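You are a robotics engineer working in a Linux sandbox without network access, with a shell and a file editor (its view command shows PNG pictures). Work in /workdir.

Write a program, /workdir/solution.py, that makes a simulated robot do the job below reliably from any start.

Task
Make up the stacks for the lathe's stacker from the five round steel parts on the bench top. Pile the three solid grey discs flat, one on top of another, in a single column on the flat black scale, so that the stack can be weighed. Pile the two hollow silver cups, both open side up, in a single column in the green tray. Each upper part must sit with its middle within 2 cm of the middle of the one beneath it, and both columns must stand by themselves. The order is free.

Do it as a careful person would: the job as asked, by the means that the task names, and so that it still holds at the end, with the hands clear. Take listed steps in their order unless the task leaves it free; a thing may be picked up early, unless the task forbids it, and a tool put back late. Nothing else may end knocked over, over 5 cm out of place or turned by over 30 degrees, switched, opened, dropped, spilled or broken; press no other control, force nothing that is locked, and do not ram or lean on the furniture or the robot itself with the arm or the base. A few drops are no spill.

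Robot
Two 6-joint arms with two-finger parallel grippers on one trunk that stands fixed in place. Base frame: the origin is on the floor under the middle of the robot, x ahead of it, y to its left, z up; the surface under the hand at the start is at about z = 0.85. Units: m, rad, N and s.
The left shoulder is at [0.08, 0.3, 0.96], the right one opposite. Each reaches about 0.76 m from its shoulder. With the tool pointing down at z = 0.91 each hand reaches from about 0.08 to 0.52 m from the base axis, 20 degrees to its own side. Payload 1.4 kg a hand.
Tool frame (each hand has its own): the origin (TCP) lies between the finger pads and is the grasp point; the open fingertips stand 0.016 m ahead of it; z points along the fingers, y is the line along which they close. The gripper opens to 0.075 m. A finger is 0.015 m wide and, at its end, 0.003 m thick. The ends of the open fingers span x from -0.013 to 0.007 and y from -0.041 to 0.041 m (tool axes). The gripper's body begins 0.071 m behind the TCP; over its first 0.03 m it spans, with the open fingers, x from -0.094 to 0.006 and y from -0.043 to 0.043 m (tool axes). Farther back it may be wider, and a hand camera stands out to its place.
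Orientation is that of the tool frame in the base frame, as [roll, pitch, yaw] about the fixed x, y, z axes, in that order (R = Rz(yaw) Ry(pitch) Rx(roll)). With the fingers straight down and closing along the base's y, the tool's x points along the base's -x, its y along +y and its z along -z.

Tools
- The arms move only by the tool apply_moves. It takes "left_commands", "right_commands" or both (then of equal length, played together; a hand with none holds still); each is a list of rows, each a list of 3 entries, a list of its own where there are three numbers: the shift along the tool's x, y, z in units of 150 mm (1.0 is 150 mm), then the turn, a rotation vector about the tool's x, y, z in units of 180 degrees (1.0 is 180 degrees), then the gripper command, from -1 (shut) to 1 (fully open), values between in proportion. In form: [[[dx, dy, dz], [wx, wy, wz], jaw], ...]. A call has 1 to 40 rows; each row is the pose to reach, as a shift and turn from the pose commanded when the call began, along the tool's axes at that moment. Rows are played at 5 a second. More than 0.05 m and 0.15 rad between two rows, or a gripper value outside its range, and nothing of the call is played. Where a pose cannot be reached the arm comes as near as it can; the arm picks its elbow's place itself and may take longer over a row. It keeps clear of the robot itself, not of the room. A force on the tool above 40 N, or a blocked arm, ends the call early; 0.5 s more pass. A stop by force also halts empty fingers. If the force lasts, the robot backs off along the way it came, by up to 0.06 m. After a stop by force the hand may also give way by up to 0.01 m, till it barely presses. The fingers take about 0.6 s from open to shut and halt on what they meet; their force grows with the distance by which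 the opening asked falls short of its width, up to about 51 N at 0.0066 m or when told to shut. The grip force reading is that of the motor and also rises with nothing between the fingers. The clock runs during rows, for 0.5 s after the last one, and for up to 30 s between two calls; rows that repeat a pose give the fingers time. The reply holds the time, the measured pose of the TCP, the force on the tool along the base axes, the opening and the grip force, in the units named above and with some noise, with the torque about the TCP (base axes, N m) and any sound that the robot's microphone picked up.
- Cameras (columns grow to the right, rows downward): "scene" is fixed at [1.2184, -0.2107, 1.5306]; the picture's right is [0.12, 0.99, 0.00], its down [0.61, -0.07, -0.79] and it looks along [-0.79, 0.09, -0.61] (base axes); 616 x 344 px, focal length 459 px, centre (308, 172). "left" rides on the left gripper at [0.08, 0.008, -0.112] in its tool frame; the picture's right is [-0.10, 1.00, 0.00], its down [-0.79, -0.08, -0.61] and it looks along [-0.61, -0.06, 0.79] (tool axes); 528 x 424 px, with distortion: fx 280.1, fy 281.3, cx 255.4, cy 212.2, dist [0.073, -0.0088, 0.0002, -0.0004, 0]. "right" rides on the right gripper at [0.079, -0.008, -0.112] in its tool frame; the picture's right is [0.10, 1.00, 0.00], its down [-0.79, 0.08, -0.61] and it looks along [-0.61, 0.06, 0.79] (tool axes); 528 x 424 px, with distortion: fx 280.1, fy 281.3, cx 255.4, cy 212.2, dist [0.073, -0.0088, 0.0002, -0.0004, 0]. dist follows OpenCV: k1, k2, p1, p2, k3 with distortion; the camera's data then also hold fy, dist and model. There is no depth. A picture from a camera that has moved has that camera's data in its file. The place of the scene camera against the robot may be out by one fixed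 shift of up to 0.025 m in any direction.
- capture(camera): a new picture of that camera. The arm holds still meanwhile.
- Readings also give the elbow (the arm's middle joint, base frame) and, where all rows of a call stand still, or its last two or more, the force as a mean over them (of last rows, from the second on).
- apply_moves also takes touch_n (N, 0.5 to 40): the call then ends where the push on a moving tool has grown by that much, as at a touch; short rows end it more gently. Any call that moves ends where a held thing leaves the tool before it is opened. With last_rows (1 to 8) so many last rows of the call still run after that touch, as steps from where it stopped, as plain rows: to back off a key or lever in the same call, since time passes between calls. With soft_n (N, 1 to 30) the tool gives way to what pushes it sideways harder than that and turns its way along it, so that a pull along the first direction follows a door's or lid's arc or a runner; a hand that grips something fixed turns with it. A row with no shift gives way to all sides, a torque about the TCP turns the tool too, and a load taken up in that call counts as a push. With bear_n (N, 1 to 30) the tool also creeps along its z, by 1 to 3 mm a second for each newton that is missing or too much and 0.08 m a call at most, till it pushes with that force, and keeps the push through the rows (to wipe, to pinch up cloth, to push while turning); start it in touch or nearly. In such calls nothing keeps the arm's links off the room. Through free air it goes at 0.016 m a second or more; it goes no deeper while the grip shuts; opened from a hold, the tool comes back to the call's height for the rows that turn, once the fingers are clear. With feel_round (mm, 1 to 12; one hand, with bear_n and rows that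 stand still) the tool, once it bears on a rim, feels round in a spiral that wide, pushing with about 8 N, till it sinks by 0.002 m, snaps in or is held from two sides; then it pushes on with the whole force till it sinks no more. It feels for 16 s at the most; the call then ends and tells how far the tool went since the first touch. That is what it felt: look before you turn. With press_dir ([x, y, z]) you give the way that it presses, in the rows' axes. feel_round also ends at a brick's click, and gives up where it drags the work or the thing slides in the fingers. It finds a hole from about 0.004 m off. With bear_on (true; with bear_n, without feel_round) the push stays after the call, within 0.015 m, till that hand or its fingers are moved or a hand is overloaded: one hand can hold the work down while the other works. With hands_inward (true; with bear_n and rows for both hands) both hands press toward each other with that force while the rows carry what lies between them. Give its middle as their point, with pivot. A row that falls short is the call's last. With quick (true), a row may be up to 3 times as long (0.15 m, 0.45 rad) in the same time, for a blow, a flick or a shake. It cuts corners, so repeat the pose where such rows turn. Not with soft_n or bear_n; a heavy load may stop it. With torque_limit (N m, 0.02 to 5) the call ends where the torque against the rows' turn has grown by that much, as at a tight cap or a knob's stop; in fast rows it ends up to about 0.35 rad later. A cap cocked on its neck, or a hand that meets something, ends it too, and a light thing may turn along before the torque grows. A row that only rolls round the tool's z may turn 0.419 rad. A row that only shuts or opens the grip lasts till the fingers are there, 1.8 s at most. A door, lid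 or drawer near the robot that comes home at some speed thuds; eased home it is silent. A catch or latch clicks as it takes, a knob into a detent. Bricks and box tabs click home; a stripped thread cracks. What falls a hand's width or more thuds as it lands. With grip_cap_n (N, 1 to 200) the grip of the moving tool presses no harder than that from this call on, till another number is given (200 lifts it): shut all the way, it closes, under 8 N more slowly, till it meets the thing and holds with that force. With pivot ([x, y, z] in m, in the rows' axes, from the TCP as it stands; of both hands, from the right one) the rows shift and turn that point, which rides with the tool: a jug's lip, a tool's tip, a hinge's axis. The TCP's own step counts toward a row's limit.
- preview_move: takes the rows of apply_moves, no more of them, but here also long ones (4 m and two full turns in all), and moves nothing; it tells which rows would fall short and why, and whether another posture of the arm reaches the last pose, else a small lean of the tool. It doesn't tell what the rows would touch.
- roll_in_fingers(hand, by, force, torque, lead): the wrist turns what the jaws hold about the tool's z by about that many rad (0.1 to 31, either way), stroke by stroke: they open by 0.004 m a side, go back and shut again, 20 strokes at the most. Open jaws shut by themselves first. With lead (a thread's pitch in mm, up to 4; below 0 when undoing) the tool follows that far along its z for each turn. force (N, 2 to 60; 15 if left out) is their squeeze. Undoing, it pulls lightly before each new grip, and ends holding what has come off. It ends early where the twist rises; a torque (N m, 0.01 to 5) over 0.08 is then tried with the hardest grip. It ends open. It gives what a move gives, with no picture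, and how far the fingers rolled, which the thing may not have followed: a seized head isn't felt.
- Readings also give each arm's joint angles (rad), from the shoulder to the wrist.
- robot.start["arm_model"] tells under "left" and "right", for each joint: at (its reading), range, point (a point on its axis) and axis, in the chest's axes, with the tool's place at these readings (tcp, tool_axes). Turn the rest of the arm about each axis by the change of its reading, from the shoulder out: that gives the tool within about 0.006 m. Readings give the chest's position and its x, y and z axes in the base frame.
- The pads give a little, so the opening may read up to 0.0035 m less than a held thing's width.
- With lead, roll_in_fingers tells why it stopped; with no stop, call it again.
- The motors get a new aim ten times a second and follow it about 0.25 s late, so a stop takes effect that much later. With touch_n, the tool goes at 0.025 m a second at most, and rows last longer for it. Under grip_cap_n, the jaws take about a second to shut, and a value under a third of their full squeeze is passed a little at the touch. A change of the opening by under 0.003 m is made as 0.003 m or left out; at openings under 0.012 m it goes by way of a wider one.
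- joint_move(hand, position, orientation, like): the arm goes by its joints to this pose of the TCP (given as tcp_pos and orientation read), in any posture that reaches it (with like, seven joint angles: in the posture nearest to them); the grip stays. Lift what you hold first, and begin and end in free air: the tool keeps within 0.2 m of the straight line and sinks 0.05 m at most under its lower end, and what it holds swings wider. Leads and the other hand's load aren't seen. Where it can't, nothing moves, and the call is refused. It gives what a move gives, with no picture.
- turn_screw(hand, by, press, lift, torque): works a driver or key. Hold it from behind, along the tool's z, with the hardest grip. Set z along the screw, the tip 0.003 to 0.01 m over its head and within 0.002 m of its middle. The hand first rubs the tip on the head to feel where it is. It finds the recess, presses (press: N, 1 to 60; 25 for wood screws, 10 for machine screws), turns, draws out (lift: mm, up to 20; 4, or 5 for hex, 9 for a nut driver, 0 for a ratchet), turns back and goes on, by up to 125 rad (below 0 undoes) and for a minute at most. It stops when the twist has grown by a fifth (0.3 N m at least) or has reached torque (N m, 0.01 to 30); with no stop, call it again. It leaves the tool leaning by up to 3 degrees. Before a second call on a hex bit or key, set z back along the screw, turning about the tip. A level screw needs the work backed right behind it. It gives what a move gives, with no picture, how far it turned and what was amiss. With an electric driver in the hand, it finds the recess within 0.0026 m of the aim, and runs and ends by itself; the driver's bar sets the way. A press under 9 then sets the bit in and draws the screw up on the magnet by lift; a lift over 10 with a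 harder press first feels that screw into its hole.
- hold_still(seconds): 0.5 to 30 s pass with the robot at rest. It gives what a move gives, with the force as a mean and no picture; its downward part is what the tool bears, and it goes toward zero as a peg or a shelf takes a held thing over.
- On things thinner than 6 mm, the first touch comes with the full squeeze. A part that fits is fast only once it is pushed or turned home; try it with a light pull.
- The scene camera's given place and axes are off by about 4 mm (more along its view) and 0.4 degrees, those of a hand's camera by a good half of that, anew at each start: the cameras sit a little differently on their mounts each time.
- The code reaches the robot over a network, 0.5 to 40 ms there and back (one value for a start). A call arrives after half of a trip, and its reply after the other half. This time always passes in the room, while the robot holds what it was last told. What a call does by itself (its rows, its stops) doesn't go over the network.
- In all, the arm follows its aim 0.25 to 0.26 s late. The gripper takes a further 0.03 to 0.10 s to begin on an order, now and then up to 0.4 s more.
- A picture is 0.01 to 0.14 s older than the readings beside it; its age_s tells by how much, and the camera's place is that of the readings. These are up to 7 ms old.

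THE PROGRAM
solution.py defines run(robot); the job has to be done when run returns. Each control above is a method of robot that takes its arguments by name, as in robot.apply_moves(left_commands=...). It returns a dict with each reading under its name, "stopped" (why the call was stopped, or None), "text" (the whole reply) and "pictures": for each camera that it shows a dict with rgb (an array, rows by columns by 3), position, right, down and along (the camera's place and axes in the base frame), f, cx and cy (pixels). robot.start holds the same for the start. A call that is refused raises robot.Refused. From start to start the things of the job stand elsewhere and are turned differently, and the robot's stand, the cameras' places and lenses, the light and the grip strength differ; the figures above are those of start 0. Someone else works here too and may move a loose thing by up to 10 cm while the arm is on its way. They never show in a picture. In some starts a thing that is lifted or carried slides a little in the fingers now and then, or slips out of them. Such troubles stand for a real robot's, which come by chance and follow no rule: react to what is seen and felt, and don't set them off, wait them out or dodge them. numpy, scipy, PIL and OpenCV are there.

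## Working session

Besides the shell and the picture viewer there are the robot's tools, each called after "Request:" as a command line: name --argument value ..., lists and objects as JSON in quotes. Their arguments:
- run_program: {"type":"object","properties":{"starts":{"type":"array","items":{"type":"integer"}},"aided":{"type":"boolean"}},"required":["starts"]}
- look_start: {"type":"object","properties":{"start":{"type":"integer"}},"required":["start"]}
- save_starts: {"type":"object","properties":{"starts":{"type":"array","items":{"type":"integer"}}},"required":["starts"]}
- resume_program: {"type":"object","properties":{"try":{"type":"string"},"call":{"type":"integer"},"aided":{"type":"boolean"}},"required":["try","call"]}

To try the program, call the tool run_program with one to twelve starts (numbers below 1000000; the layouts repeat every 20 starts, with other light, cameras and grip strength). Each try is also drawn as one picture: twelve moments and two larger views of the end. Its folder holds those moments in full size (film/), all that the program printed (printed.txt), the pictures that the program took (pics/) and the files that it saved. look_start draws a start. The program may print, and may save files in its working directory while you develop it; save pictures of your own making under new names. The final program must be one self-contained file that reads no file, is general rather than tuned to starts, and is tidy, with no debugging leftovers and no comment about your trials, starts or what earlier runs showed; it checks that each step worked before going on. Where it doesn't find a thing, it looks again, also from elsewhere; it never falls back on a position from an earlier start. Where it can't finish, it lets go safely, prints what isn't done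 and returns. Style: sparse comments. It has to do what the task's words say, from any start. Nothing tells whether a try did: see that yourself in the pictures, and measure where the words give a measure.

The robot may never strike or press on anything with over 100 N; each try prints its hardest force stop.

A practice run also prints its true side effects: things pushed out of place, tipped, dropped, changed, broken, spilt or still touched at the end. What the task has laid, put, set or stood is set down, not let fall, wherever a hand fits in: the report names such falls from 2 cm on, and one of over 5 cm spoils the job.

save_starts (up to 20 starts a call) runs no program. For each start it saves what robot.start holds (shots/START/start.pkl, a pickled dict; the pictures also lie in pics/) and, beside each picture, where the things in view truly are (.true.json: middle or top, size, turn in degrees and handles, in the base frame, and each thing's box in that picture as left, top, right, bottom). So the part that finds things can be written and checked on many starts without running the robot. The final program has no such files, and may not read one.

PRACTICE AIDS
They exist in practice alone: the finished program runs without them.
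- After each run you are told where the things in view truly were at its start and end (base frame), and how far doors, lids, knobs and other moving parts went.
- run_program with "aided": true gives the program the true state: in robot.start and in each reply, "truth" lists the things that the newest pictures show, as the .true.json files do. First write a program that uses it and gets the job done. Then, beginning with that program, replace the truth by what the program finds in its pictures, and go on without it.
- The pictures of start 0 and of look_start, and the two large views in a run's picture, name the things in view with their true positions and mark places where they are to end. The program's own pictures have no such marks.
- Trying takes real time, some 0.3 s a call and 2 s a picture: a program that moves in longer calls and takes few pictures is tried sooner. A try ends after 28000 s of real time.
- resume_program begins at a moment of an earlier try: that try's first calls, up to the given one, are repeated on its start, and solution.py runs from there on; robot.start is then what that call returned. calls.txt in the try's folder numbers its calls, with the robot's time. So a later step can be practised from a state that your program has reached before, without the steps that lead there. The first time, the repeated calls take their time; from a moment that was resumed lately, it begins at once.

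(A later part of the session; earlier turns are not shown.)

```bash
cd /workdir && cat vis.py
```

```text
from dataclasses import dataclass

import cv2
import numpy as np
from arm import *

BENCH = 0.85
RADIUS = 0.03
HEIGHT = {"disc": 0.028, "cup": 0.027}
# Edges of a part: radius, depth below its top, and the arc that shows (degrees from the side facing the eye).
ARCS = {
    "disc": [(0.0298, 0.0012, -90, 90), (0.0286, 0.0, -80, 80), (0.0292, 0.0002, 80, 280), (0.0298, 0.0272, -90, 90)],
    "cup": [(0.0300, 0.0012, -90, 90), (0.0300, 0.0012, 80, 280), (0.0288, 0.0, -70, 70), (0.0256, 0.0, -70, 70),
            (0.0246, 0.0008, 55, 305), (0.0300, 0.0135, -70, 70), (0.0300, 0.0163, -80, 80),
            (0.0298, 0.0262, -90, 90), (0.0245, 0.0200, 130, 230)],
}
BOX = np.array([0.11, 0.085])
BOX_TOP = {"scale": 0.018, "tray": 0.055}
BOX_FLOOR = {"scale": 0.018, "tray": 0.004}


@dataclass
class Part:
    kind: str
    top: np.ndarray
    axis: np.ndarray
    score: float = 0.0

    @property
    def middle(self):
        return self.top - self.axis * HEIGHT[self.kind] / 2


@dataclass
class Box:
    kind: str
    foot: np.ndarray
    yaw: float
    score: float = 0.0

    def outside(self, points):
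        """Signed distance from the outline, seen from above."""
        excess = np.abs(((points - self.foot) @ turn(self.yaw * UP))[..., :2]) - BOX
        return np.linalg.norm(np.maximum(excess, 0), axis=-1) + np.minimum(excess.max(-1), 0)


def sample(image, uv):
    flat = uv.reshape(-1, 2).astype(np.float32)
    pad = -len(flat) % 1024
    grid = np.vstack([flat, np.zeros((pad, 2), np.float32)]).reshape(-1, 1024, 2)
    out = cv2.remap(image, grid, None, cv2.INTER_LINEAR)
    return out.reshape(len(flat) + pad, -1)[:len(flat)].reshape(uv.shape[:-1] + image.shape[2:])


class View:
    """A picture with its camera, which is turned by twist about pivot and then shifted."""

    def __init__(self, picture, shift=np.zeros(3), pivot=np.zeros(3), twist=np.eye(3)):
        self.rgb = picture["rgb"].astype(np.float32)
        self.eye = shift + pivot + twist @ (np.array(picture["position"]) - pivot)
        self.axes = twist @ turn(turn_of(np.array([picture["right"], picture["down"], picture["along"]]).T))
        self.focal = np.array([picture["f"], picture.get("fy", picture["f"])])
        self.centre = np.array([picture["cx"], picture["cy"]])
        self.dist = np.array(picture.get("dist", np.zeros(5)), float)
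        self.clear = np.ones(self.rgb.shape[:2], np.float32)
        self.fields = {}

    def project(self, points):
        local = (points - self.eye) @ self.axes
        xy = local[..., :2] / np.maximum(local[..., 2:], 0.01)
        r2 = np.minimum((xy * xy).sum(-1, keepdims=True), 2.0)
        return xy * (1 + r2 * (self.dist[0] + r2 * self.dist[1])) * self.focal + self.centre

    def hide(self, points):
        hull = cv2.convexHull(self.project(points).round().astype(np.int32))
        cv2.fillConvexPoly(self.clear, hull, 0)
        cv2.polylines(self.clear, [hull], True, 0, 7)
        self.fields = {}

    def green(self):
        red, green, blue = np.moveaxis(cv2.GaussianBlur(self.rgb, (0, 0), 0.7), 2, 0)
        return np.clip(((green - np.maximum(red, blue)) / (green + 10) - 0.06) / 0.14, 0, 1)

    def edges(self, kind, blur=None):
        """Edge direction as a double-angle vector: raw, or blurred and of length near 1 on a clear edge."""
        source = "green" if kind == "tray" else "rgb"
        if source not in self.fields:
            image = 80 * self.green() if kind == "tray" else cv2.GaussianBlur(self.rgb, (0, 0), 0.7)
            gx, gy = (np.atleast_3d(cv2.Scharr(image, -1, *d)) / 32 for d in ((1, 0), (0, 1)))
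            xx, yy, xy = (gx * gx).mean(2), (gy * gy).mean(2), (gx * gy).mean(2)
            noise = 4 * np.percentile(xx + yy, 35) + (100 if kind == "tray" else 4)
            self.fields[source] = np.dstack([xx - yy, 2 * xy]) * (self.clear / noise)[..., None]
        raw = self.fields[source]
        if blur is None:
            return raw
        if (source, blur) not in self.fields:
            power = np.linalg.norm(raw, axis=2, keepdims=True)
            field = raw / (np.sqrt(power + 1) * (np.sqrt(power) + 1))
            self.fields[source, blur] = cv2.GaussianBlur(field, (0, 0), blur) if blur else field
        return self.fields[source, blur]

    def trace(self, points, tangents):
        uv = self.project(points)
        along = unit(self.project(points + 1e-3 * tangents) - uv + 1e-9)
        return uv, along[..., ::-1] * [1, -1]

    def match(self, kind, outline, blur=0.0):
        uv, normal = self.trace(*outline)
        seen = sample(self.clear, uv).mean(-1)
        return strength(self.edges(kind, blur), uv, normal).mean(-1) / (0.3 + 0.7 * seen)

    def fit(self, kind, shape, spread, widths=(3, 3, 2, 2, 1.5, 1, 1, 1)):
        """Pulls the outline shape(x) onto the picture's edges; x starts at zero, with this prior spread."""
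        x, spread = np.zeros(len(spread)), np.array(spread)
        for width in widths:
            uv, normal = self.trace(*shape(x))
            J = np.stack([((self.project(shape(x + 0.01 * d)[0]) - uv) * normal).sum(-1) * 100
                          for d in np.diag(spread)], -1)
            t = np.linspace(-2.5, 2.5, 21) * width
            raw = strength(self.edges(kind), uv[:, None] + t[:, None] * normal[:, None], normal[:, None])
            pull = np.maximum(raw, 0) * np.exp(-0.5 * (t / width) ** 2) + 1e-6
            miss = (pull * t).sum(1) / pull.sum(1)
            weight = pull.max(1) / (pull.max(1) + 2) / (1 + (miss / width) ** 2) / (0.5 + width) ** 2
            x += 1.4 * spread * np.linalg.solve(J.T @ (J * weight[:, None]) + np.eye(len(x)),
                                                J.T @ (weight * miss) - x / spread)
        return x, float(self.match(kind, shape(x)))


def strength(field, uv, normal):
    value = sample(field, uv)
    return (value[..., 0] * (normal[..., 0] ** 2 - normal[..., 1] ** 2)
            + value[..., 1] * 2 * normal[..., 0] * normal[..., 1])


def part_outline(kind, tops, axis, eye, n):
    """Points and tangents along the edges that parts with these top middles show to the eye."""
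    away = eye - tops
    away = away - (away @ axis)[..., None] * axis
    u = unit(away)[..., None, :]
    v = np.cross(axis, u)
    limb = np.arccos(np.minimum(RADIUS / np.linalg.norm(away, axis=-1), 0.9))[..., None, None]
    points, tangents = [], []
    for radius, depth, first, last in ARCS[kind]:
        angle = np.linspace(first, last, n * (last - first) // 180)[:, None] / 90 * (limb if first < 0 else np.pi / 2)
        points.append(radius * (np.cos(angle) * u + np.sin(angle) * v) - depth * axis)
        tangents.append(np.cos(angle) * v - np.sin(angle) * u)
    depth = np.linspace(0.004, 0.023, n // 3)[:, None]
    for side in (-1, 1):
        points.append(RADIUS * (np.cos(limb) * u + side * np.sin(limb) * v) - depth * axis)
        tangents.append(np.broadcast_to(axis, points[-1].shape))
    return tops[..., None, :] + np.concatenate(points, -2), np.concatenate(tangents, -2)


def box_outline(kind, feet, yaw, eye, n):
    points, tangents = [], []
    for side in range(4):
        out, along, _ = turn((yaw + side * np.pi / 2) * UP).T
        facing = (eye - feet) @ out > BOX[side % 2]
        middle = feet + BOX[side % 2] * out + np.where(facing, 0.002, BOX_TOP[kind])[..., None] * UP
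        points.append(middle[..., None, :] + np.linspace(-0.8, 0.8, n)[:, None] * BOX[1 - side % 2] * along)
        tangents.append(np.broadcast_to(along, points[-1].shape))
    return np.concatenate(points, -2), np.concatenate(tangents, -2)


def lattice(centre, reach, steps):
    lines = [np.linspace(-r, r, 2 * round(r / s) + 1) * (round(r / s) > 0) for r, s in zip(reach, steps)]
    return centre + np.stack(np.meshgrid(*lines), -1).reshape(-1, 3)


def peaks(points, scores, gap, count):
    scores = scores.copy()
    for _ in range(count):
        best = scores.argmax()
        yield best
        scores[np.linalg.norm(points - points[best], axis=1) < gap] = -1


def find_parts(view, kind, top, reach, axis=UP, lean=0.03, count=4):
    """Parts whose top lies within reach (x, y, z) of top, best first."""
    distance = np.linalg.norm(top - view.eye)
    pixel = distance / view.focal[0]
    step = max(0.0015, 2.2 * pixel, np.sqrt(reach[0] * reach[1]) / 70)
    tops = lattice(top, reach, (step, step, 0.05 * distance))
    blur = round(0.55 * step / pixel, 1) if pixel < 0.0015 else 0.8
    scores = np.concatenate([view.match(kind, part_outline(kind, some, axis, view.eye, 8), blur)
                             for some in np.array_split(tops, len(tops) // 4000 + 1)])
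    u = unit(np.cross(axis, [0.6, 0.8, 0.01]))
    tips = np.array([u, np.cross(axis, u)])
    found = []
    for guess in tops[list(peaks(tops, scores, max(0.008, 7 * step), count))]:
        x, score = view.fit(kind, lambda x: part_outline(kind, guess + x[:3], turn(x[3:] @ tips) @ axis, view.eye, 24),
                            [0.02, 0.02, min(0.01, reach[2]), lean, lean])
        found.append(Part(kind, guess + x[:3], turn(x[3:] @ tips) @ axis, score))
    return distinct(found)


def distinct(parts):
    kept = []
    for part in sorted(parts, key=lambda part: -part.score):
        if all(np.linalg.norm(part.top - other.top) > 0.05 for other in kept):
            kept.append(part)
    return kept


def hollowness(view, part):
    angle = np.linspace(0, 2 * np.pi, 16, endpoint=False)[:, None]
    u = unit(np.cross(part.axis, [0.6, 0.8, 0.01]))
    ring = np.cos(angle) * u + np.sin(angle) * np.cross(part.axis, u)
    grey = sample(view.rgb, view.project(part.top + np.vstack([r * ring for r in (0.008, 0.014, 0.02)]))).mean(-1)
    return grey.std() / (grey.mean() + 1)


def find_box(view, kind, foot, reach, yaws):
    pixel = np.linalg.norm(foot - view.eye) / view.focal[0]
    step = max(0.004, 4 * pixel)
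    feet = lattice(foot, (*reach[:2], 0), (step, step, 1))
    blur = round(0.7 * step / pixel, 1)
    scores = np.array([view.match(kind, box_outline(kind, feet, yaw, view.eye, 6), blur) for yaw in yaws])
    found = []
    for best in peaks(feet, scores.max(0), 0.03, 10):
        guess, yaw = feet[best], yaws[scores[:, best].argmax()]
        x, score = view.fit(kind, lambda x: box_outline(kind, guess + x[:3], yaw + x[3], view.eye, 24),
                            [0.02, 0.02, reach[2], 0.1], (5, 5, 4, 3, 2, 2, 1.5, 1))
        box = Box(kind, guess + x[:3], yaw + x[3], score)
        face = lattice(np.zeros(3), (0.08, 0.06, 0), (0.02, 0.02, 1)) @ turn(box.yaw * UP).T
        uv = view.project(box.foot + face + BOX_TOP[kind] * UP)
        seen = sample(view.clear, uv) > 0.5
        if seen.sum() > 8:
            colour = sample(view.rgb, uv[seen])
            if (np.mean(sample(view.green(), uv[seen])) > 0.4 if kind == "tray"
                    else np.median(np.ptp(colour, axis=1) / (colour.max(1) + 20)) < 0.3):
                found.append(box)
    return max(found, key=lambda box: box.score, default=None)
```

```bash
cd /workdir && cat job.py
```

```text
from vis import *

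COUNT = {"cup": 2, "disc": 3}
WEIGHT = {"cup": 2.8, "disc": 6.1}
HAND = {"cup": "right", "disc": "left"}
BOX_OF = {"cup": "tray", "disc": "scale"}
CLEAR_MATCH = {"cup": 0.33, "disc": 0.42, "tray": 0.3, "scale": 0.35}
SWEEP = {"cup": [(0.45, -0.05), (0.66, -0.08), (0.68, -0.26), (0.45, -0.24), (0.45, -0.44), (0.66, -0.46), (0.5, 0.12)],
         "disc": [(0.45, 0.22), (0.66, 0.2), (0.68, 0.38), (0.45, 0.42), (0.45, 0.02), (0.64, 0.02), (0.45, -0.15)]}
# Outer edges of the open hand and its camera, in tool axes.
HAND_EDGES = [[(0.007, 0.041, 0.016), (0.005, 0.047, -0.015), (0.0, 0.066, -0.071)],
              [(-0.013, 0.041, 0.016), (-0.025, 0.047, -0.015), (-0.094, 0.066, -0.071)],
              [(0.0, 0.02, -0.075), (0.03, 0.005, -0.115), (0.095, 0.015, -0.107)]]
HAND_POINTS = np.vstack([np.linspace(a, b, 8) * [1, side, 1] for side in (-1, 1)
                         for edge in HAND_EDGES for a, b in zip(edge, edge[1:])])
GRIP_DEPTH = 0.003


class Job:
    def __init__(self, robot):
        self.robot = robot
        self.arms = {name: Arm(robot, name) for name in ("left", "right")}
        self.columns = {kind: [] for kind in COUNT}
        self.boxes, self.loose, self.hints, self.vacant = {}, [], [], []
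        self.shift = np.zeros(3)

    # Seeing

    def picture(self, arm):
        picture = self.robot.capture(camera=arm.name)["pictures"][arm.name]
        return View(picture, arm.offset, arm.read_p, arm.R @ arm.read_R.T)

    def spot(self, view, part, reach, lean=0.03):
        seen = find_parts(view, part.kind, part.top, reach, part.axis, lean, 6)[0]
        return seen if seen.score > CLEAR_MATCH[part.kind] else None

    def floor(self, point):
        return BENCH + max([BOX_FLOOR[box.kind] for box in self.boxes.values() if box.outside(point) < 0], default=0)

    def survey(self):
        for arm in self.arms.values():
            self.park(arm)
        view = View(self.robot.capture(camera="scene")["pictures"]["scene"], self.shift)
        middle, reach = np.array([0.55, 0.0, BENCH]), (0.27, 0.62, 0.002)
        for kind in BOX_TOP:
            box = find_box(view, kind, middle, reach, np.radians(np.arange(0, 180, 6)))
            if box and box.score > 0.5:
                self.boxes[kind] = box
        stacked = [part.top for column in self.columns.values() for part in column]
        self.loose = []
        for part in find_parts(view, "disc", middle + HEIGHT["disc"] * UP, reach, lean=0.01, count=16):
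            ray = (part.top - view.eye) / (part.top - view.eye)[2]
            if part.score > 0.38 and all(apart(top, part.top + ray * (top - part.top)[2]) > 0.055 for top in stacked):
                part.kind = "cup" if hollowness(view, part) > 0.11 else "disc"
                part.top += ray * (self.floor(part.top) - BENCH)
                self.loose.append(part)

    def rebase(self, by):
        """Shifts all that the scene camera gave, to agree with a hand camera."""
        self.shift = self.shift + flat(by)
        for part in self.loose:
            part.top = part.top + flat(by)
        for box in self.boxes.values():
            box.foot = box.foot + flat(by)

    def calibrate(self, arm, part):
        """A part that lies flat shows how far the hand's readings are off. Gives the part as it then stands."""
        level = self.floor(part.top) + HEIGHT[part.kind]
        if part.axis[2] < np.cos(0.16):
            return part
        fix = turn(np.cross(part.axis, UP))
        top = arm.p + fix @ (part.top - arm.p)
        arm.twist = arm.read_R.T @ fix @ arm.R
        if abs(level - top[2]) < 0.018:
            arm.offset = arm.offset + (level - top[2]) * UP
            top[2] = level
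        return Part(part.kind, top, UP, part.score)

    def look_at(self, arm, point):
        heading = arm.bearing(point)
        ahead = np.array([np.cos(heading), np.sin(heading), 0])
        poses = [(point + 0.12 * UP - back * ahead, hand_axes(heading, tilt))
                 for back in (0.08, 0.13, 0.2) for tilt in np.radians([14, 22, 30, 38])]
        p, R = next((pose for pose in poses if arm.strain(*pose) < 1), poses[-1])
        arm.move(p, R, 0.035)
        return self.picture(arm)

    def in_column(self, part):
        column = self.columns[part.kind]
        return bool(column) and apart(part.top, column[-1].top) < 0.04 and part.top[2] < column[-1].top[2] + 0.014

    def loose_near(self, arm, kind, point):
        view = self.look_at(arm, point)
        parts = [part for part in find_parts(view, kind, point, (0.11, 0.11, 0.03), lean=0.06, count=10)
                 if part.score > CLEAR_MATCH[kind] and not self.in_column(part)
                 and (hollowness(view, part) > 0.12) == (kind == "cup")]
        return min(parts, key=lambda part: apart(part.top, point), default=None)

    def places_to_look(self, arm, kind):
        while self.hints:
            yield self.hints.pop()
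        self.survey()
        likely = [part for part in self.loose if part.kind == kind][:COUNT[kind] - len(self.columns[kind])]
        likely.sort(key=lambda part: apart(part.top, arm.points[0]))
        yield from (part.top for part in likely)
        yield from (np.array([x, y, BENCH + HEIGHT[kind]]) for x, y in SWEEP[kind])

    def find_loose(self, arm, kind):
        for point in self.places_to_look(arm, kind):
            part = self.loose_near(arm, kind, point)
            if part and apart(part.top, point) > 0.05:
                part = self.loose_near(arm, kind, part.top)
            if part:
                return part
        return None

    def find_container(self, arm, kind):
        """Looks for the scale or tray with the hand camera, where the scene camera did not show it."""
        for x, y in SWEEP[kind]:
            point = np.array([x, y, BENCH])
            box = find_box(self.look_at(arm, point + 0.1 * UP), BOX_OF[kind], point, (0.13, 0.13, 0.01),
                           np.radians(np.arange(0, 180, 4)))
            if box and box.score > 0.55:
                self.boxes[box.kind] = box
                return
        raise Trouble(f"the {BOX_OF[kind]} is not to be seen")

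    # Planning

    def obstacles(self, points, own):
        """For each thing around, how far the points lie beside it, and its top. The hand works at own."""
        parts = self.loose + [column[-1] for column in self.columns.values() if column]
        for part in parts:
            if apart(part.top, own) > 0.045:
                yield apart(points, part.top) - RADIUS, part.top[2]
        for box in self.boxes.values():
            beside = box.outside(points)
            if box.kind == "tray" and box.outside(own) < 0:
                beside = np.abs(beside - 0.015) - 0.018
            yield beside, BENCH + BOX_TOP[box.kind] - (0.006 if box.kind == "scale" else 0)

    def clearance(self, p, R):
        points = p + HAND_POINTS @ R.T
        gap = points[:, 2].min() - BENCH + 0.006
        for beside, top in self.obstacles(points, p):
            above = points[:, 2] - top
            outside = np.hypot(np.maximum(beside, 0), np.maximum(above, 0))
            gap = min(gap, (outside + np.minimum(np.maximum(beside, above), 0)).min())
        return gap

    def best_heading(self, arm, p, tilt):
        """The cost and the axes of the best way to hold the hand at p with this tilt."""
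        options = []
        for swing in np.radians(np.arange(-90, 91, 15)):
            R = hand_axes(arm.bearing(p) + swing, tilt)
            options.append(((max(0.0, 0.016 - self.clearance(p, R)) / 0.004) ** 2 + (swing / 0.6) ** 2, R))
        best = (np.inf, hand_axes(arm.bearing(p), tilt))
        for cost, R in sorted(options, key=lambda option: option[0]):
            if cost < best[0]:
                best = min(best, (cost + arm.strain(p + 0.045 * UP, R), R), key=lambda option: option[0])
        return best

    def base(self, kind):
        """The middle of the face on which the next part is to stand."""
        if self.columns[kind]:
            return self.columns[kind][-1].top
        box = self.boxes[BOX_OF[kind]]
        return flat(box.foot) + (BENCH + BOX_FLOOR[box.kind]) * UP

    def plan(self, arm, part):
        """The hand's axes for the grasp. The part stays level, so one tilt has to suit both ends of its way."""
        grasp = part.top - GRIP_DEPTH * UP
        release = self.base(part.kind) + (HEIGHT[part.kind] - GRIP_DEPTH) * UP
        options = []
        for tilt in np.radians(np.arange(6, 60, 4)):
            cost, R = self.best_heading(arm, grasp, tilt)
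            options.append((cost + self.best_heading(arm, release, tilt)[0] + ((tilt - 0.4) / 0.4) ** 2, R))
        cost, R = min(options, key=lambda option: option[0])
        if not np.isfinite(cost):
            raise Trouble(f"a {part.kind} is out of reach")
        return R

    def reachable(self, arm, p, R):
        """p, drawn toward the shoulder as far as the arm needs."""
        inward = unit(flat(arm.points[0] - p))
        return next((p + d * inward for d in np.arange(0, 0.06, 0.005) if arm.strain(p + d * inward, R) < 6), p)

    # Acting

    def rise(self, arm, height):
        if arm.p[2] < height - 0.01:
            arm.move(self.reachable(arm, flat(arm.p) + height * UP, arm.R), arm.R, 0.02)

    def park(self, arm):
        home = np.array([0.24, 0.32 if arm.name == "left" else -0.32, 1.04])
        if np.linalg.norm(arm.read_p - home) > 0.03:
            self.rise(arm, 0.98)
            arm.move(home, hand_axes(0, 0.25), 0.035, learn=False)
            arm.jump(home, hand_axes(0, 0.25))

    def grasp(self, arm, part):
        """Closes the fingers on the part, steering by the hand camera. Gives the part as last seen."""
        mapped = min(self.loose, key=lambda other: apart(other.top, part.top), default=None)
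        if mapped and apart(mapped.top, part.top) < 0.045:
            self.rebase(part.top - mapped.top)
        part = self.calibrate(arm, part)
        R = self.plan(arm, part)
        for height, tolerance in ((0.042, 0.006), (0.0, 0.004)):
            for _ in range(4):
                aim = part.top + (height - GRIP_DEPTH) * UP
                if height:
                    arm.settle(aim, R)
                else:
                    arm.move(aim, R, 0.01, learn=False)
                seen = self.spot(self.picture(arm), part, (0.025, 0.025, 0.015))
                if not seen or (not height and apart(seen.top, part.top) > 0.012):
                    self.hints.append(part.top)
                    raise Trouble(f"the {part.kind} has moved")
                part = self.calibrate(arm, seen)
                error = np.abs((part.top + (height - GRIP_DEPTH) * UP - arm.p) @ arm.R)
                if error[1] < tolerance and error.max() < 1.6 * tolerance:
                    break
            else:
                raise Trouble(f"the fingers do not get round the {part.kind}")
        self.hints.append(part.top)
        arm.grip(-1.0)
        if abs(arm.opening - 2 * RADIUS) > 0.007:
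            arm.grip(1.0)
            raise Trouble(f"the grip on the {part.kind} is wrong")
        self.loose = [other for other in self.loose if apart(other.top, part.top) > 0.045]
        if all(box.outside(part.top) > RADIUS for box in self.boxes.values()):
            self.vacant.append(flat(part.top) + BENCH * UP)
        return part

    def carry(self, arm, grip, base):
        """Brings the held part to just above base, no higher than the things on the way ask. Gives the hand's axes."""
        hang = HEIGHT[grip.kind] - (arm.R @ grip.top)[2]
        R = self.best_heading(arm, base + hang * UP, np.arctan2(-grip.axis[0], -grip.axis[2]))[1]
        line = np.linspace(arm.p, base, 12)
        tops = [top for beside, top in self.obstacles(line, base) if beside.min() < 0.12]
        low = max(tops + [BENCH + 0.02]) + 0.022 + hang
        high = max(low, base[2] + 0.035 + hang)
        goal = flat(base - R @ grip.top) + high * UP
        share = 1 - 0.11 / max(apart(goal, arm.p), 0.11)
        self.rise(arm, low if share > 0.3 else high)
        if share > 0.3 and high > low + 0.01:
            between = turn(share * turn_of(R @ arm.R.T)) @ arm.R
            arm.move(self.reachable(arm, flat(arm.p + share * (goal - arm.p)) + high * UP, between), between)
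        arm.move(self.reachable(arm, goal, R), R)
        return R

    def measure_grip(self, arm, view, grip):
        """Where the held part sits now, in tool axes. Blanks it out of the view."""
        held = Part(grip.kind, arm.p + arm.R @ grip.top, arm.R @ grip.axis)
        held = self.spot(view, held, (0.012, 0.012, 0.012), 0.1) or held
        view.hide(part_outline(held.kind, held.top, held.axis, view.eye, 24)[0])
        return Part(grip.kind, (held.top - arm.p) @ arm.R, held.axis @ arm.R)

    def measure_base(self, view, kind):
        column, box = self.columns[kind], self.boxes[BOX_OF[kind]]
        if column:
            top = self.spot(view, column[-1], (0.035, 0.035, 0.008)) or self.spot(view, column[-1], (0.11, 0.11, 0.008))
            if not top:
                raise Trouble(f"the {kind} column is not where it stood")
            column[-1] = Part(kind, top.top, UP)
        else:
            seen = find_box(view, box.kind, flat(box.foot) + BENCH * UP, (0.06, 0.06, 0.006),
                            box.yaw + np.radians([-4, 0, 4]))
            if not seen or seen.score < CLEAR_MATCH[box.kind]:
                raise Trouble(f"the {box.kind} is not where it stood")
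            self.rebase(seen.foot - box.foot)
        return self.base(kind)

    def set_down(self, arm, grip, base, R):
        """Lowers the held part until base bears it, and lets go."""
        goal = base + HEIGHT[grip.kind] * UP - R @ grip.top
        arm.settle(goal + 0.016 * UP, R)
        arm.move(goal + 0.003 * UP, R, 0.005, learn=False)
        for load in (0.0, -1.3, -2.6, -3.9):
            height = arm.p[2]
            arm.move(arm.p, arm.R, load=load, learn=False)
            if load and height - arm.p[2] < 0.002:
                break
        if abs(arm.p[2] - goal[2]) > 0.016:
            raise Trouble(f"the {grip.kind} does not come to rest at the right height")
        arm.move(arm.p, arm.R, load=0.0, learn=False)
        arm.grip(1.0)
        self.held = None
        arm.move(arm.p + 0.035 * UP, arm.R, 0.012, learn=False)

    def stack(self, arm, part):
        kind, column = part.kind, self.columns[part.kind]
        part = self.grasp(arm, part)
        self.held = grip = Part(kind, (part.top - arm.p) @ arm.R * [1, 0, 1], part.axis @ arm.R)
        arm.move(arm.p + 0.015 * UP, arm.R, 0.005, WEIGHT[kind], learn=False)
        base = self.base(kind)
        for _ in range(3):
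            R = self.carry(arm, grip, base)
            view = self.picture(arm)
            self.held = grip = self.measure_grip(arm, view, grip)
            base = self.measure_base(view, kind)
            if apart(base, arm.p + arm.R @ grip.top) < 0.02 and (arm.R @ grip.axis)[2] > np.cos(0.06):
                break
        self.set_down(arm, grip, base, R)
        expected = Part(kind, base + HEIGHT[kind] * UP, UP)
        self.hints = [expected.top]
        top = self.inspect(arm, expected)
        if not top:
            raise Trouble(f"the {kind} does not sit as it should")
        self.hints = []
        column.append(top)

    def inspect(self, arm, part):
        """The part as the hand camera sees it, if it still stands flat in its place."""
        seen = self.spot(self.look_at(arm, part.top - 0.03 * UP), part, (0.03, 0.03, 0.012))
        if seen and np.abs(seen.top - part.top).max() < 0.014 and seen.axis[2] > np.cos(0.14):
            return Part(part.kind, seen.top, UP)
        return None

    def audit(self, arm, kind):
        column = self.columns[kind]
        if column and not self.inspect(arm, column[-1]):
            self.hints.append(column.pop().top)

    def recover(self, arm, kind):
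        """Ends with the hand open, empty and raised; a part still held goes back onto the bench."""
        grip, self.held = self.held, None
        if grip and arm.holds():
            arm.move(arm.p + 0.01 * UP, arm.R, 0.005, WEIGHT[kind], learn=False)
            self.hints.append(self.vacant[-1] + HEIGHT[kind] * UP)
            self.set_down(arm, grip, self.vacant[-1], self.carry(arm, grip, self.vacant[-1]))
        elif grip:
            self.hints.append(flat(arm.p) + (self.floor(arm.p) + HEIGHT[kind]) * UP)
        arm.load = 0.0
        if arm.jaw < 1:
            arm.grip(1.0)
        self.rise(arm, 0.98)
        if grip:
            self.audit(arm, kind)

    def build(self, kind):
        arm, column = self.arms[HAND[kind]], self.columns[kind]
        self.hints, self.held = [], None
        for _ in range(COUNT[kind] + 8):
            if len(column) == COUNT[kind]:
                break
            try:
                part = self.find_loose(arm, kind)
                if not part:
                    break
                if BOX_OF[kind] not in self.boxes:
                    self.find_container(arm, kind)
                    self.hints.append(part.top)
                    continue
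                self.stack(arm, part)
            except Trouble as trouble:
                print(f"Trying again: {trouble}")
                self.recover(arm, kind)
        self.park(arm)

    def work(self):
        for arm in self.arms.values():
            arm.move(arm.p + 0.09 * UP, arm.R, 0.02, learn=False)
            self.park(arm)
        for _ in range(3):
            for kind in COUNT:
                self.build(kind)
            for kind in COUNT:
                self.audit(self.arms[HAND[kind]], kind)
                self.park(self.arms[HAND[kind]])
            if not self.missing():
                break

    def missing(self):
        return [f"{COUNT[kind] - len(column)} {kind}(s) not stacked on the {BOX_OF[kind]}"
                for kind, column in self.columns.items() if len(column) < COUNT[kind]]


def run(robot):
    job = Job(robot)
    job.work()
    print("Not done: " + "; ".join(job.missing()) if job.missing() else "Both columns stand.")
```

```bash
cd /workdir && cat tracing.py dev.py; cat /tmp/s3.py /tmp/p1.py /tmp/h1.py; ls runs
```

```text
import pickle, traceback, time
_LOG = []
def _wrap(cls, name, fmt):
    f = getattr(cls, name)
    def g(self, *a, **k):
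        r = f(self, *a, **k)
        t = fmt(self, r, *a, **k)
        if t: print(t)
        return r
    setattr(cls, name, g)
_r = lambda v, n=3: np.round(v, n).tolist()
_P = lambda p: p and f"{p.kind} {_r(p.top)} tilt {np.degrees(np.arccos(min(1, p.axis[2]))):.0f} s{p.score:.2f}"
_wrap(Arm, 'move', lambda s, r, p, R, *a, **k: f"     mv {s.name[0]} {_r(p)} err {_r((s.p-p)*1000, 0)} rot {np.degrees(np.linalg.norm(turn_of(R.T@s.R))):.0f} load {s.load} q2 {s.q[2]:.2f}")
_wrap(Job, 'spot', lambda s, r, v, p, reach, *a: f"   spot {_P(r)} d {r and _r((r.top-p.top)*1000, 0)}")
_wrap(Job, 'loose_near', lambda s, r, arm, k, p: f"  near {_r(p)}: {_P(r)}")
_wrap(Job, 'survey', lambda s, r: f" survey {[(p.kind, _r(p.top[:2], 2), round(p.score, 2)) for p in s.loose]} {[(b.kind, _r(b.foot[:2]), round(b.score, 2)) for b in s.boxes.values()]}")
_wrap(Job, 'plan', lambda s, r, arm, p: f"  plan tilt {np.degrees(np.arccos(-r[2,2])):.0f} swing {np.degrees(np.arctan2(-r[0,1], r[1,1])-arm.bearing(p.top)):.0f} clear {s.clearance(p.top-.003*UP, r):.3f} twist {_r(np.degrees(turn_of(arm.twist)),1)} dz {arm.offset[2]:.3f}")
_wrap(Job, 'measure_base', lambda s, r, *a: f"   base {_r(r)} shift {_r(s.shift)}")
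_wrap(Job, 'measure_grip', lambda s, r, *a: f"   grip {_r(r.top*1000, 0)}")
_wrap(Job, 'stack', lambda s, r, arm, p: f"STACKED {_P(s.columns[p.kind][-1])}")
_fb = find_box
def find_box(view, kind, *a):
    b = _fb(view, kind, *a)
    if np.any(view.dist): print('   box', kind, b and (_r(b.foot), round(b.score, 2)))
    return b
_run = run
class _Robot:
    def __init__(s, robot): s.r = robot; s.start = robot.start; s.Refused = robot.Refused; s.n = 0
    def __getattr__(s, name):
        def f(**k):
            s.n += 1
            r = getattr(s.r, name)(**k)
            if name == 'capture':
                T = [t for t in r.get('truth', []) if t['name'] in ('steel billet', 'turned bearing cup')]
                print(f"    #{s.n} capture {k['camera']}", [(t['name'][:1], t['centre'], t['tilt']) for t in T] if T else '')
            elif r['stopped']: print(f"#{s.n} t={r['time']} STOP", r['stopped'])
            if name != 'capture': s.last = {k: v for k, v in r.items() if k not in ('truth', 'text', 'pictures')}
            else: _LOG.append((s.n, k['camera'], getattr(s, 'last', None), r))
            return r
        return f
def run(robot):
    import io, contextlib
    out = io.StringIO()
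    try:
        with contextlib.redirect_stdout(out): _run(_Robot(robot))
    except Exception: out.write(traceback.format_exc())
    open('trace.txt', 'w').write(out.getvalue())
    pickle.dump((robot.start, _LOG), open('log.pkl', 'wb'))
    print('\n'.join(l[:150] for l in out.getvalue().split('\n') if l[:1] not in ' S' or 'Error' in l))
import pickle,cv2,numpy as np
from vis import *
np.set_printoptions(suppress=True,linewidth=220,precision=4)
KIND={'steel billet':'disc','turned bearing cup':'cup'}
def caps(run):
    st,L=pickle.load(open(f'runs/{run}/log.pkl','rb'))
    for tag,h,s,r in L:
        if tag.startswith('cap'):
            (cam,p),=r['pictures'].items(); yield st,tag[4:],h,s,cam,p,r.get('truth')
def parts(T): return [(KIND[t['name']],np.array(t['centre'])+[0,0,HEIGHT[KIND[t['name']]]/2],t) for t in T if t['name'] in KIND]
def crop(view,kind,top,axis,txt,size=300,extra=()):
    uv=view.project(part_outline(kind,top,axis,view.eye,24)[0]); c=uv.mean(0); w=max(np.ptp(uv,axis=0).max()*1.5,20); k=size/w
    s=-1 if np.any(view.dist) else 1
    M=np.array([[s*k,0,size/2-s*k*c[0]],[0,s*k,size/2-s*k*c[1]]])
    im=cv2.warpAffine(view.rgb[:,:,::-1].astype(np.uint8),M,(size,size),flags=cv2.INTER_CUBIC)
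    for q in uv@M[:,:2].T+M[:,2]: cv2.circle(im,(int(q[0]*8),int(q[1]*8)),8,(0,0,255),-1,cv2.LINE_AA,3)
    for i,t in enumerate(txt.split('\n')): cv2.putText(im,t,(3,14+15*i),0,.45,(0,255,255),1,cv2.LINE_AA)
    return im
def tile(ims,cols,out='v/t.png'):
    ims=list(ims)
    while len(ims)%cols: ims.append(ims[0]*0)
    cv2.imwrite(out,np.vstack([np.hstack(ims[i:i+cols]) for i in range(0,len(ims),cols)]))
import json,glob
def scenes():
    for S in [0]+list(range(2,20)):
        st=pickle.load(open(f'shots/{S}/start.pkl','rb'))
        yield f's{S}',st['pictures']['scene'],json.load(open(f'shots/{S}/pics/000_scene.true.json'))['things']

def boxes(T):
    B={}
    for t in T:
        if t['name']=='pass tray' and 'centre' in t: B['tray']=Box('tray',np.r_[t['centre'][:2],.85],np.radians(t['yaw']))
        if t['name']=='parts scale pan': B['scale']=Box('scale',np.r_[t['top'][0]-.018,t['top'][1],.85],0.)
    return B
def draw(view,outs,txt=''):
    im=view.rgb[:,:,::-1].astype(np.uint8).copy()
    im[view.clear<.5]//=2
    for o in outs:
        for q in view.project(o[0]): cv2.circle(im,(int(q[0]*8),int(q[1]*8)),8,(0,0,255),-1,cv2.LINE_AA,3)
    if np.any(view.dist): im=im[::-1,::-1].copy()
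    cv2.putText(im,txt,(3,14),0,.5,(0,255,255),1,cv2.LINE_AA)
    return im
def pic(run,n):
    st,L=pickle.load(open(f'runs/{run}/log.pkl','rb'))
    for m,cam,last,r in L:
        if m==n: return r['pictures'][cam],last,r.get('truth')
import sys,time; sys.path.insert(0,'/workdir')
from dev import *
for name,p,T in scenes():
    v=View(p); t0=time.time(); B=boxes(T); line=[]
    for k in('scale','tray'):
        b=find_box(v,k,np.array([.55,0,.85]),(.25,.6),np.radians(np.arange(0,180,6)))
        line.append(f'{k} {b.score:.2f} {np.round((b.foot-B[k].foot)*1000)} {(np.degrees(b.yaw-B[k].yaw)+90)%180-90:.0f}' if b else 'NONE')
    t1=time.time()
    F=find_parts(v,'disc',np.array([.55,0,.878]),(.27,.62,.003),lean=.01,count=14); P=parts(T); E=[]
    for f in F[:8]:
        k,tp,_=min(P,key=lambda q:np.linalg.norm(q[1]-f.top)); d=np.linalg.norm(tp-f.top)
        line.append(f"{k[0].upper() if d<.05 else 'x'}{f.score*100:.0f}/{hollowness(v,f)*100:.0f}")
        if d<.05: E.append(f.top-tp)
    print(name,v.eye.round(2),*line,np.round(np.median(E,0)*1000),round(t1-t0,1),round(time.time()-t1,1))
import sys,time; sys.path.insert(0,'/workdir')
from dev import *
from job import *
for name,p,T in scenes():
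    class Rb: start=pickle.load(open(f'shots/{name[1:]}/start.pkl','rb'))
    j=Job(Rb); j.boxes=boxes(T); j.loose=[Part(k,t,UP) for k,t,_ in parts(T)]; line=[]; t0=time.time()
    for kind in COUNT:
        a=j.arms[HAND[kind]]
        for part in sorted([q for q in j.loose if q.kind==kind],key=lambda q:apart(q.top,a.points[0])):
            R=j.plan(a,part); th=np.arccos(-R[2,2]); g=part.top-.003*UP
            c1=j.clearance(g,R); j.loose=[q for q in j.loose if q is not part]
            e=j.base(kind)+(HEIGHT[kind]-.003)*UP; R2=j.best_heading(a,e,th)[1]
            sw=lambda R,p:np.degrees(np.arctan2(-R[0,1],R[1,1])-a.bearing(p))
            line.append(f'{kind[0]}{np.degrees(th):.0f}({sw(R,g):.0f},{sw(R2,e):.0f}) {c1*1000:.0f}/{j.clearance(e,R2)*1000:.0f}')
            j.columns[kind].append(Part(kind,e+.003*UP,UP))
    print(name,' | '.join(line),round(time.time()-t0,1))
import sys,time; sys.path.insert(0,'/workdir')
from dev import *
ims=[]
for run in ['005_start2','005_start3','005_start5']:
  tw={'left':np.eye(3),'right':np.eye(3)}
  for st,tag,h,s,cam,p,T in caps(run):
    if cam=='scene' or tag not in('down','carry','above'): continue
    R=s['R']; v=View(p,s['p'],R@tw[h]@R.T); P=sorted(parts(T),key=lambda x:np.linalg.norm(x[1]-s['p']))
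    kind,top,t=P[0]
    f=find_parts(v,kind,top,(.02,.02,.015),lean=.06)[0]
    if tag=='down':
        tw[h]=R.T@turn(np.cross(f.axis,UP))@R@tw[h]; continue
    if s['opening']<.05: continue
    err=f.top-top
    v.hide(part_outline(kind,f.top,f.axis,v.eye,24)[0])
    bk='scale' if kind=='disc' else 'tray'; B=boxes(T).get(bk); outs=[]; line=''
    under=[q for q in P[1:] if np.linalg.norm(q[1][:2]-top[:2])<.04]
    if under:
        u=max(under,key=lambda q:q[1][2])[1]
        G=find_parts(v,kind,u+[0.01,-.01,err[2]],(.04,.04,.008),lean=.02,count=6); g=G[0]
        line+=f'under {g.score:.2f} {np.round((g.top-u-err)*1000,1)}'
        outs.append(part_outline(kind,g.top,g.axis,v.eye,24))
        g2=find_parts(v,kind,u+[0,.09,err[2]],(.04,.04,.008),lean=.02,count=6)[0]; line+=f' miss {g2.score:.2f}'
    elif B:
        b=find_box(v,bk,B.foot+[.02,-.02,err[2]],(.06,.06,.006),B.yaw+np.radians([-4,0,4]))
        if b: line+=f'{bk} {b.score:.2f} {np.round((b.foot-B.foot-err)*1000,1)} {np.degrees(b.yaw-B.yaw):.1f}'; outs.append(box_outline(bk,b.foot,b.yaw,v.eye,24))
        else: line+='NONE'
    print(run,tag,kind,f'{f.score:.2f}',np.round(R.T@(f.top-s['p'])*1000,1),line)
    if tag=='carry': ims.append(cv2.resize(draw(v,outs,line),None,fx=.75,fy=.75,interpolation=cv2.INTER_AREA))
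tile(ims,4)
002_start0
003_start0
003_start5
004_start0
005_start2
005_start3
005_start5
006_start20
006_start23
007_start20
008_start20
009_start2
010_start20
```

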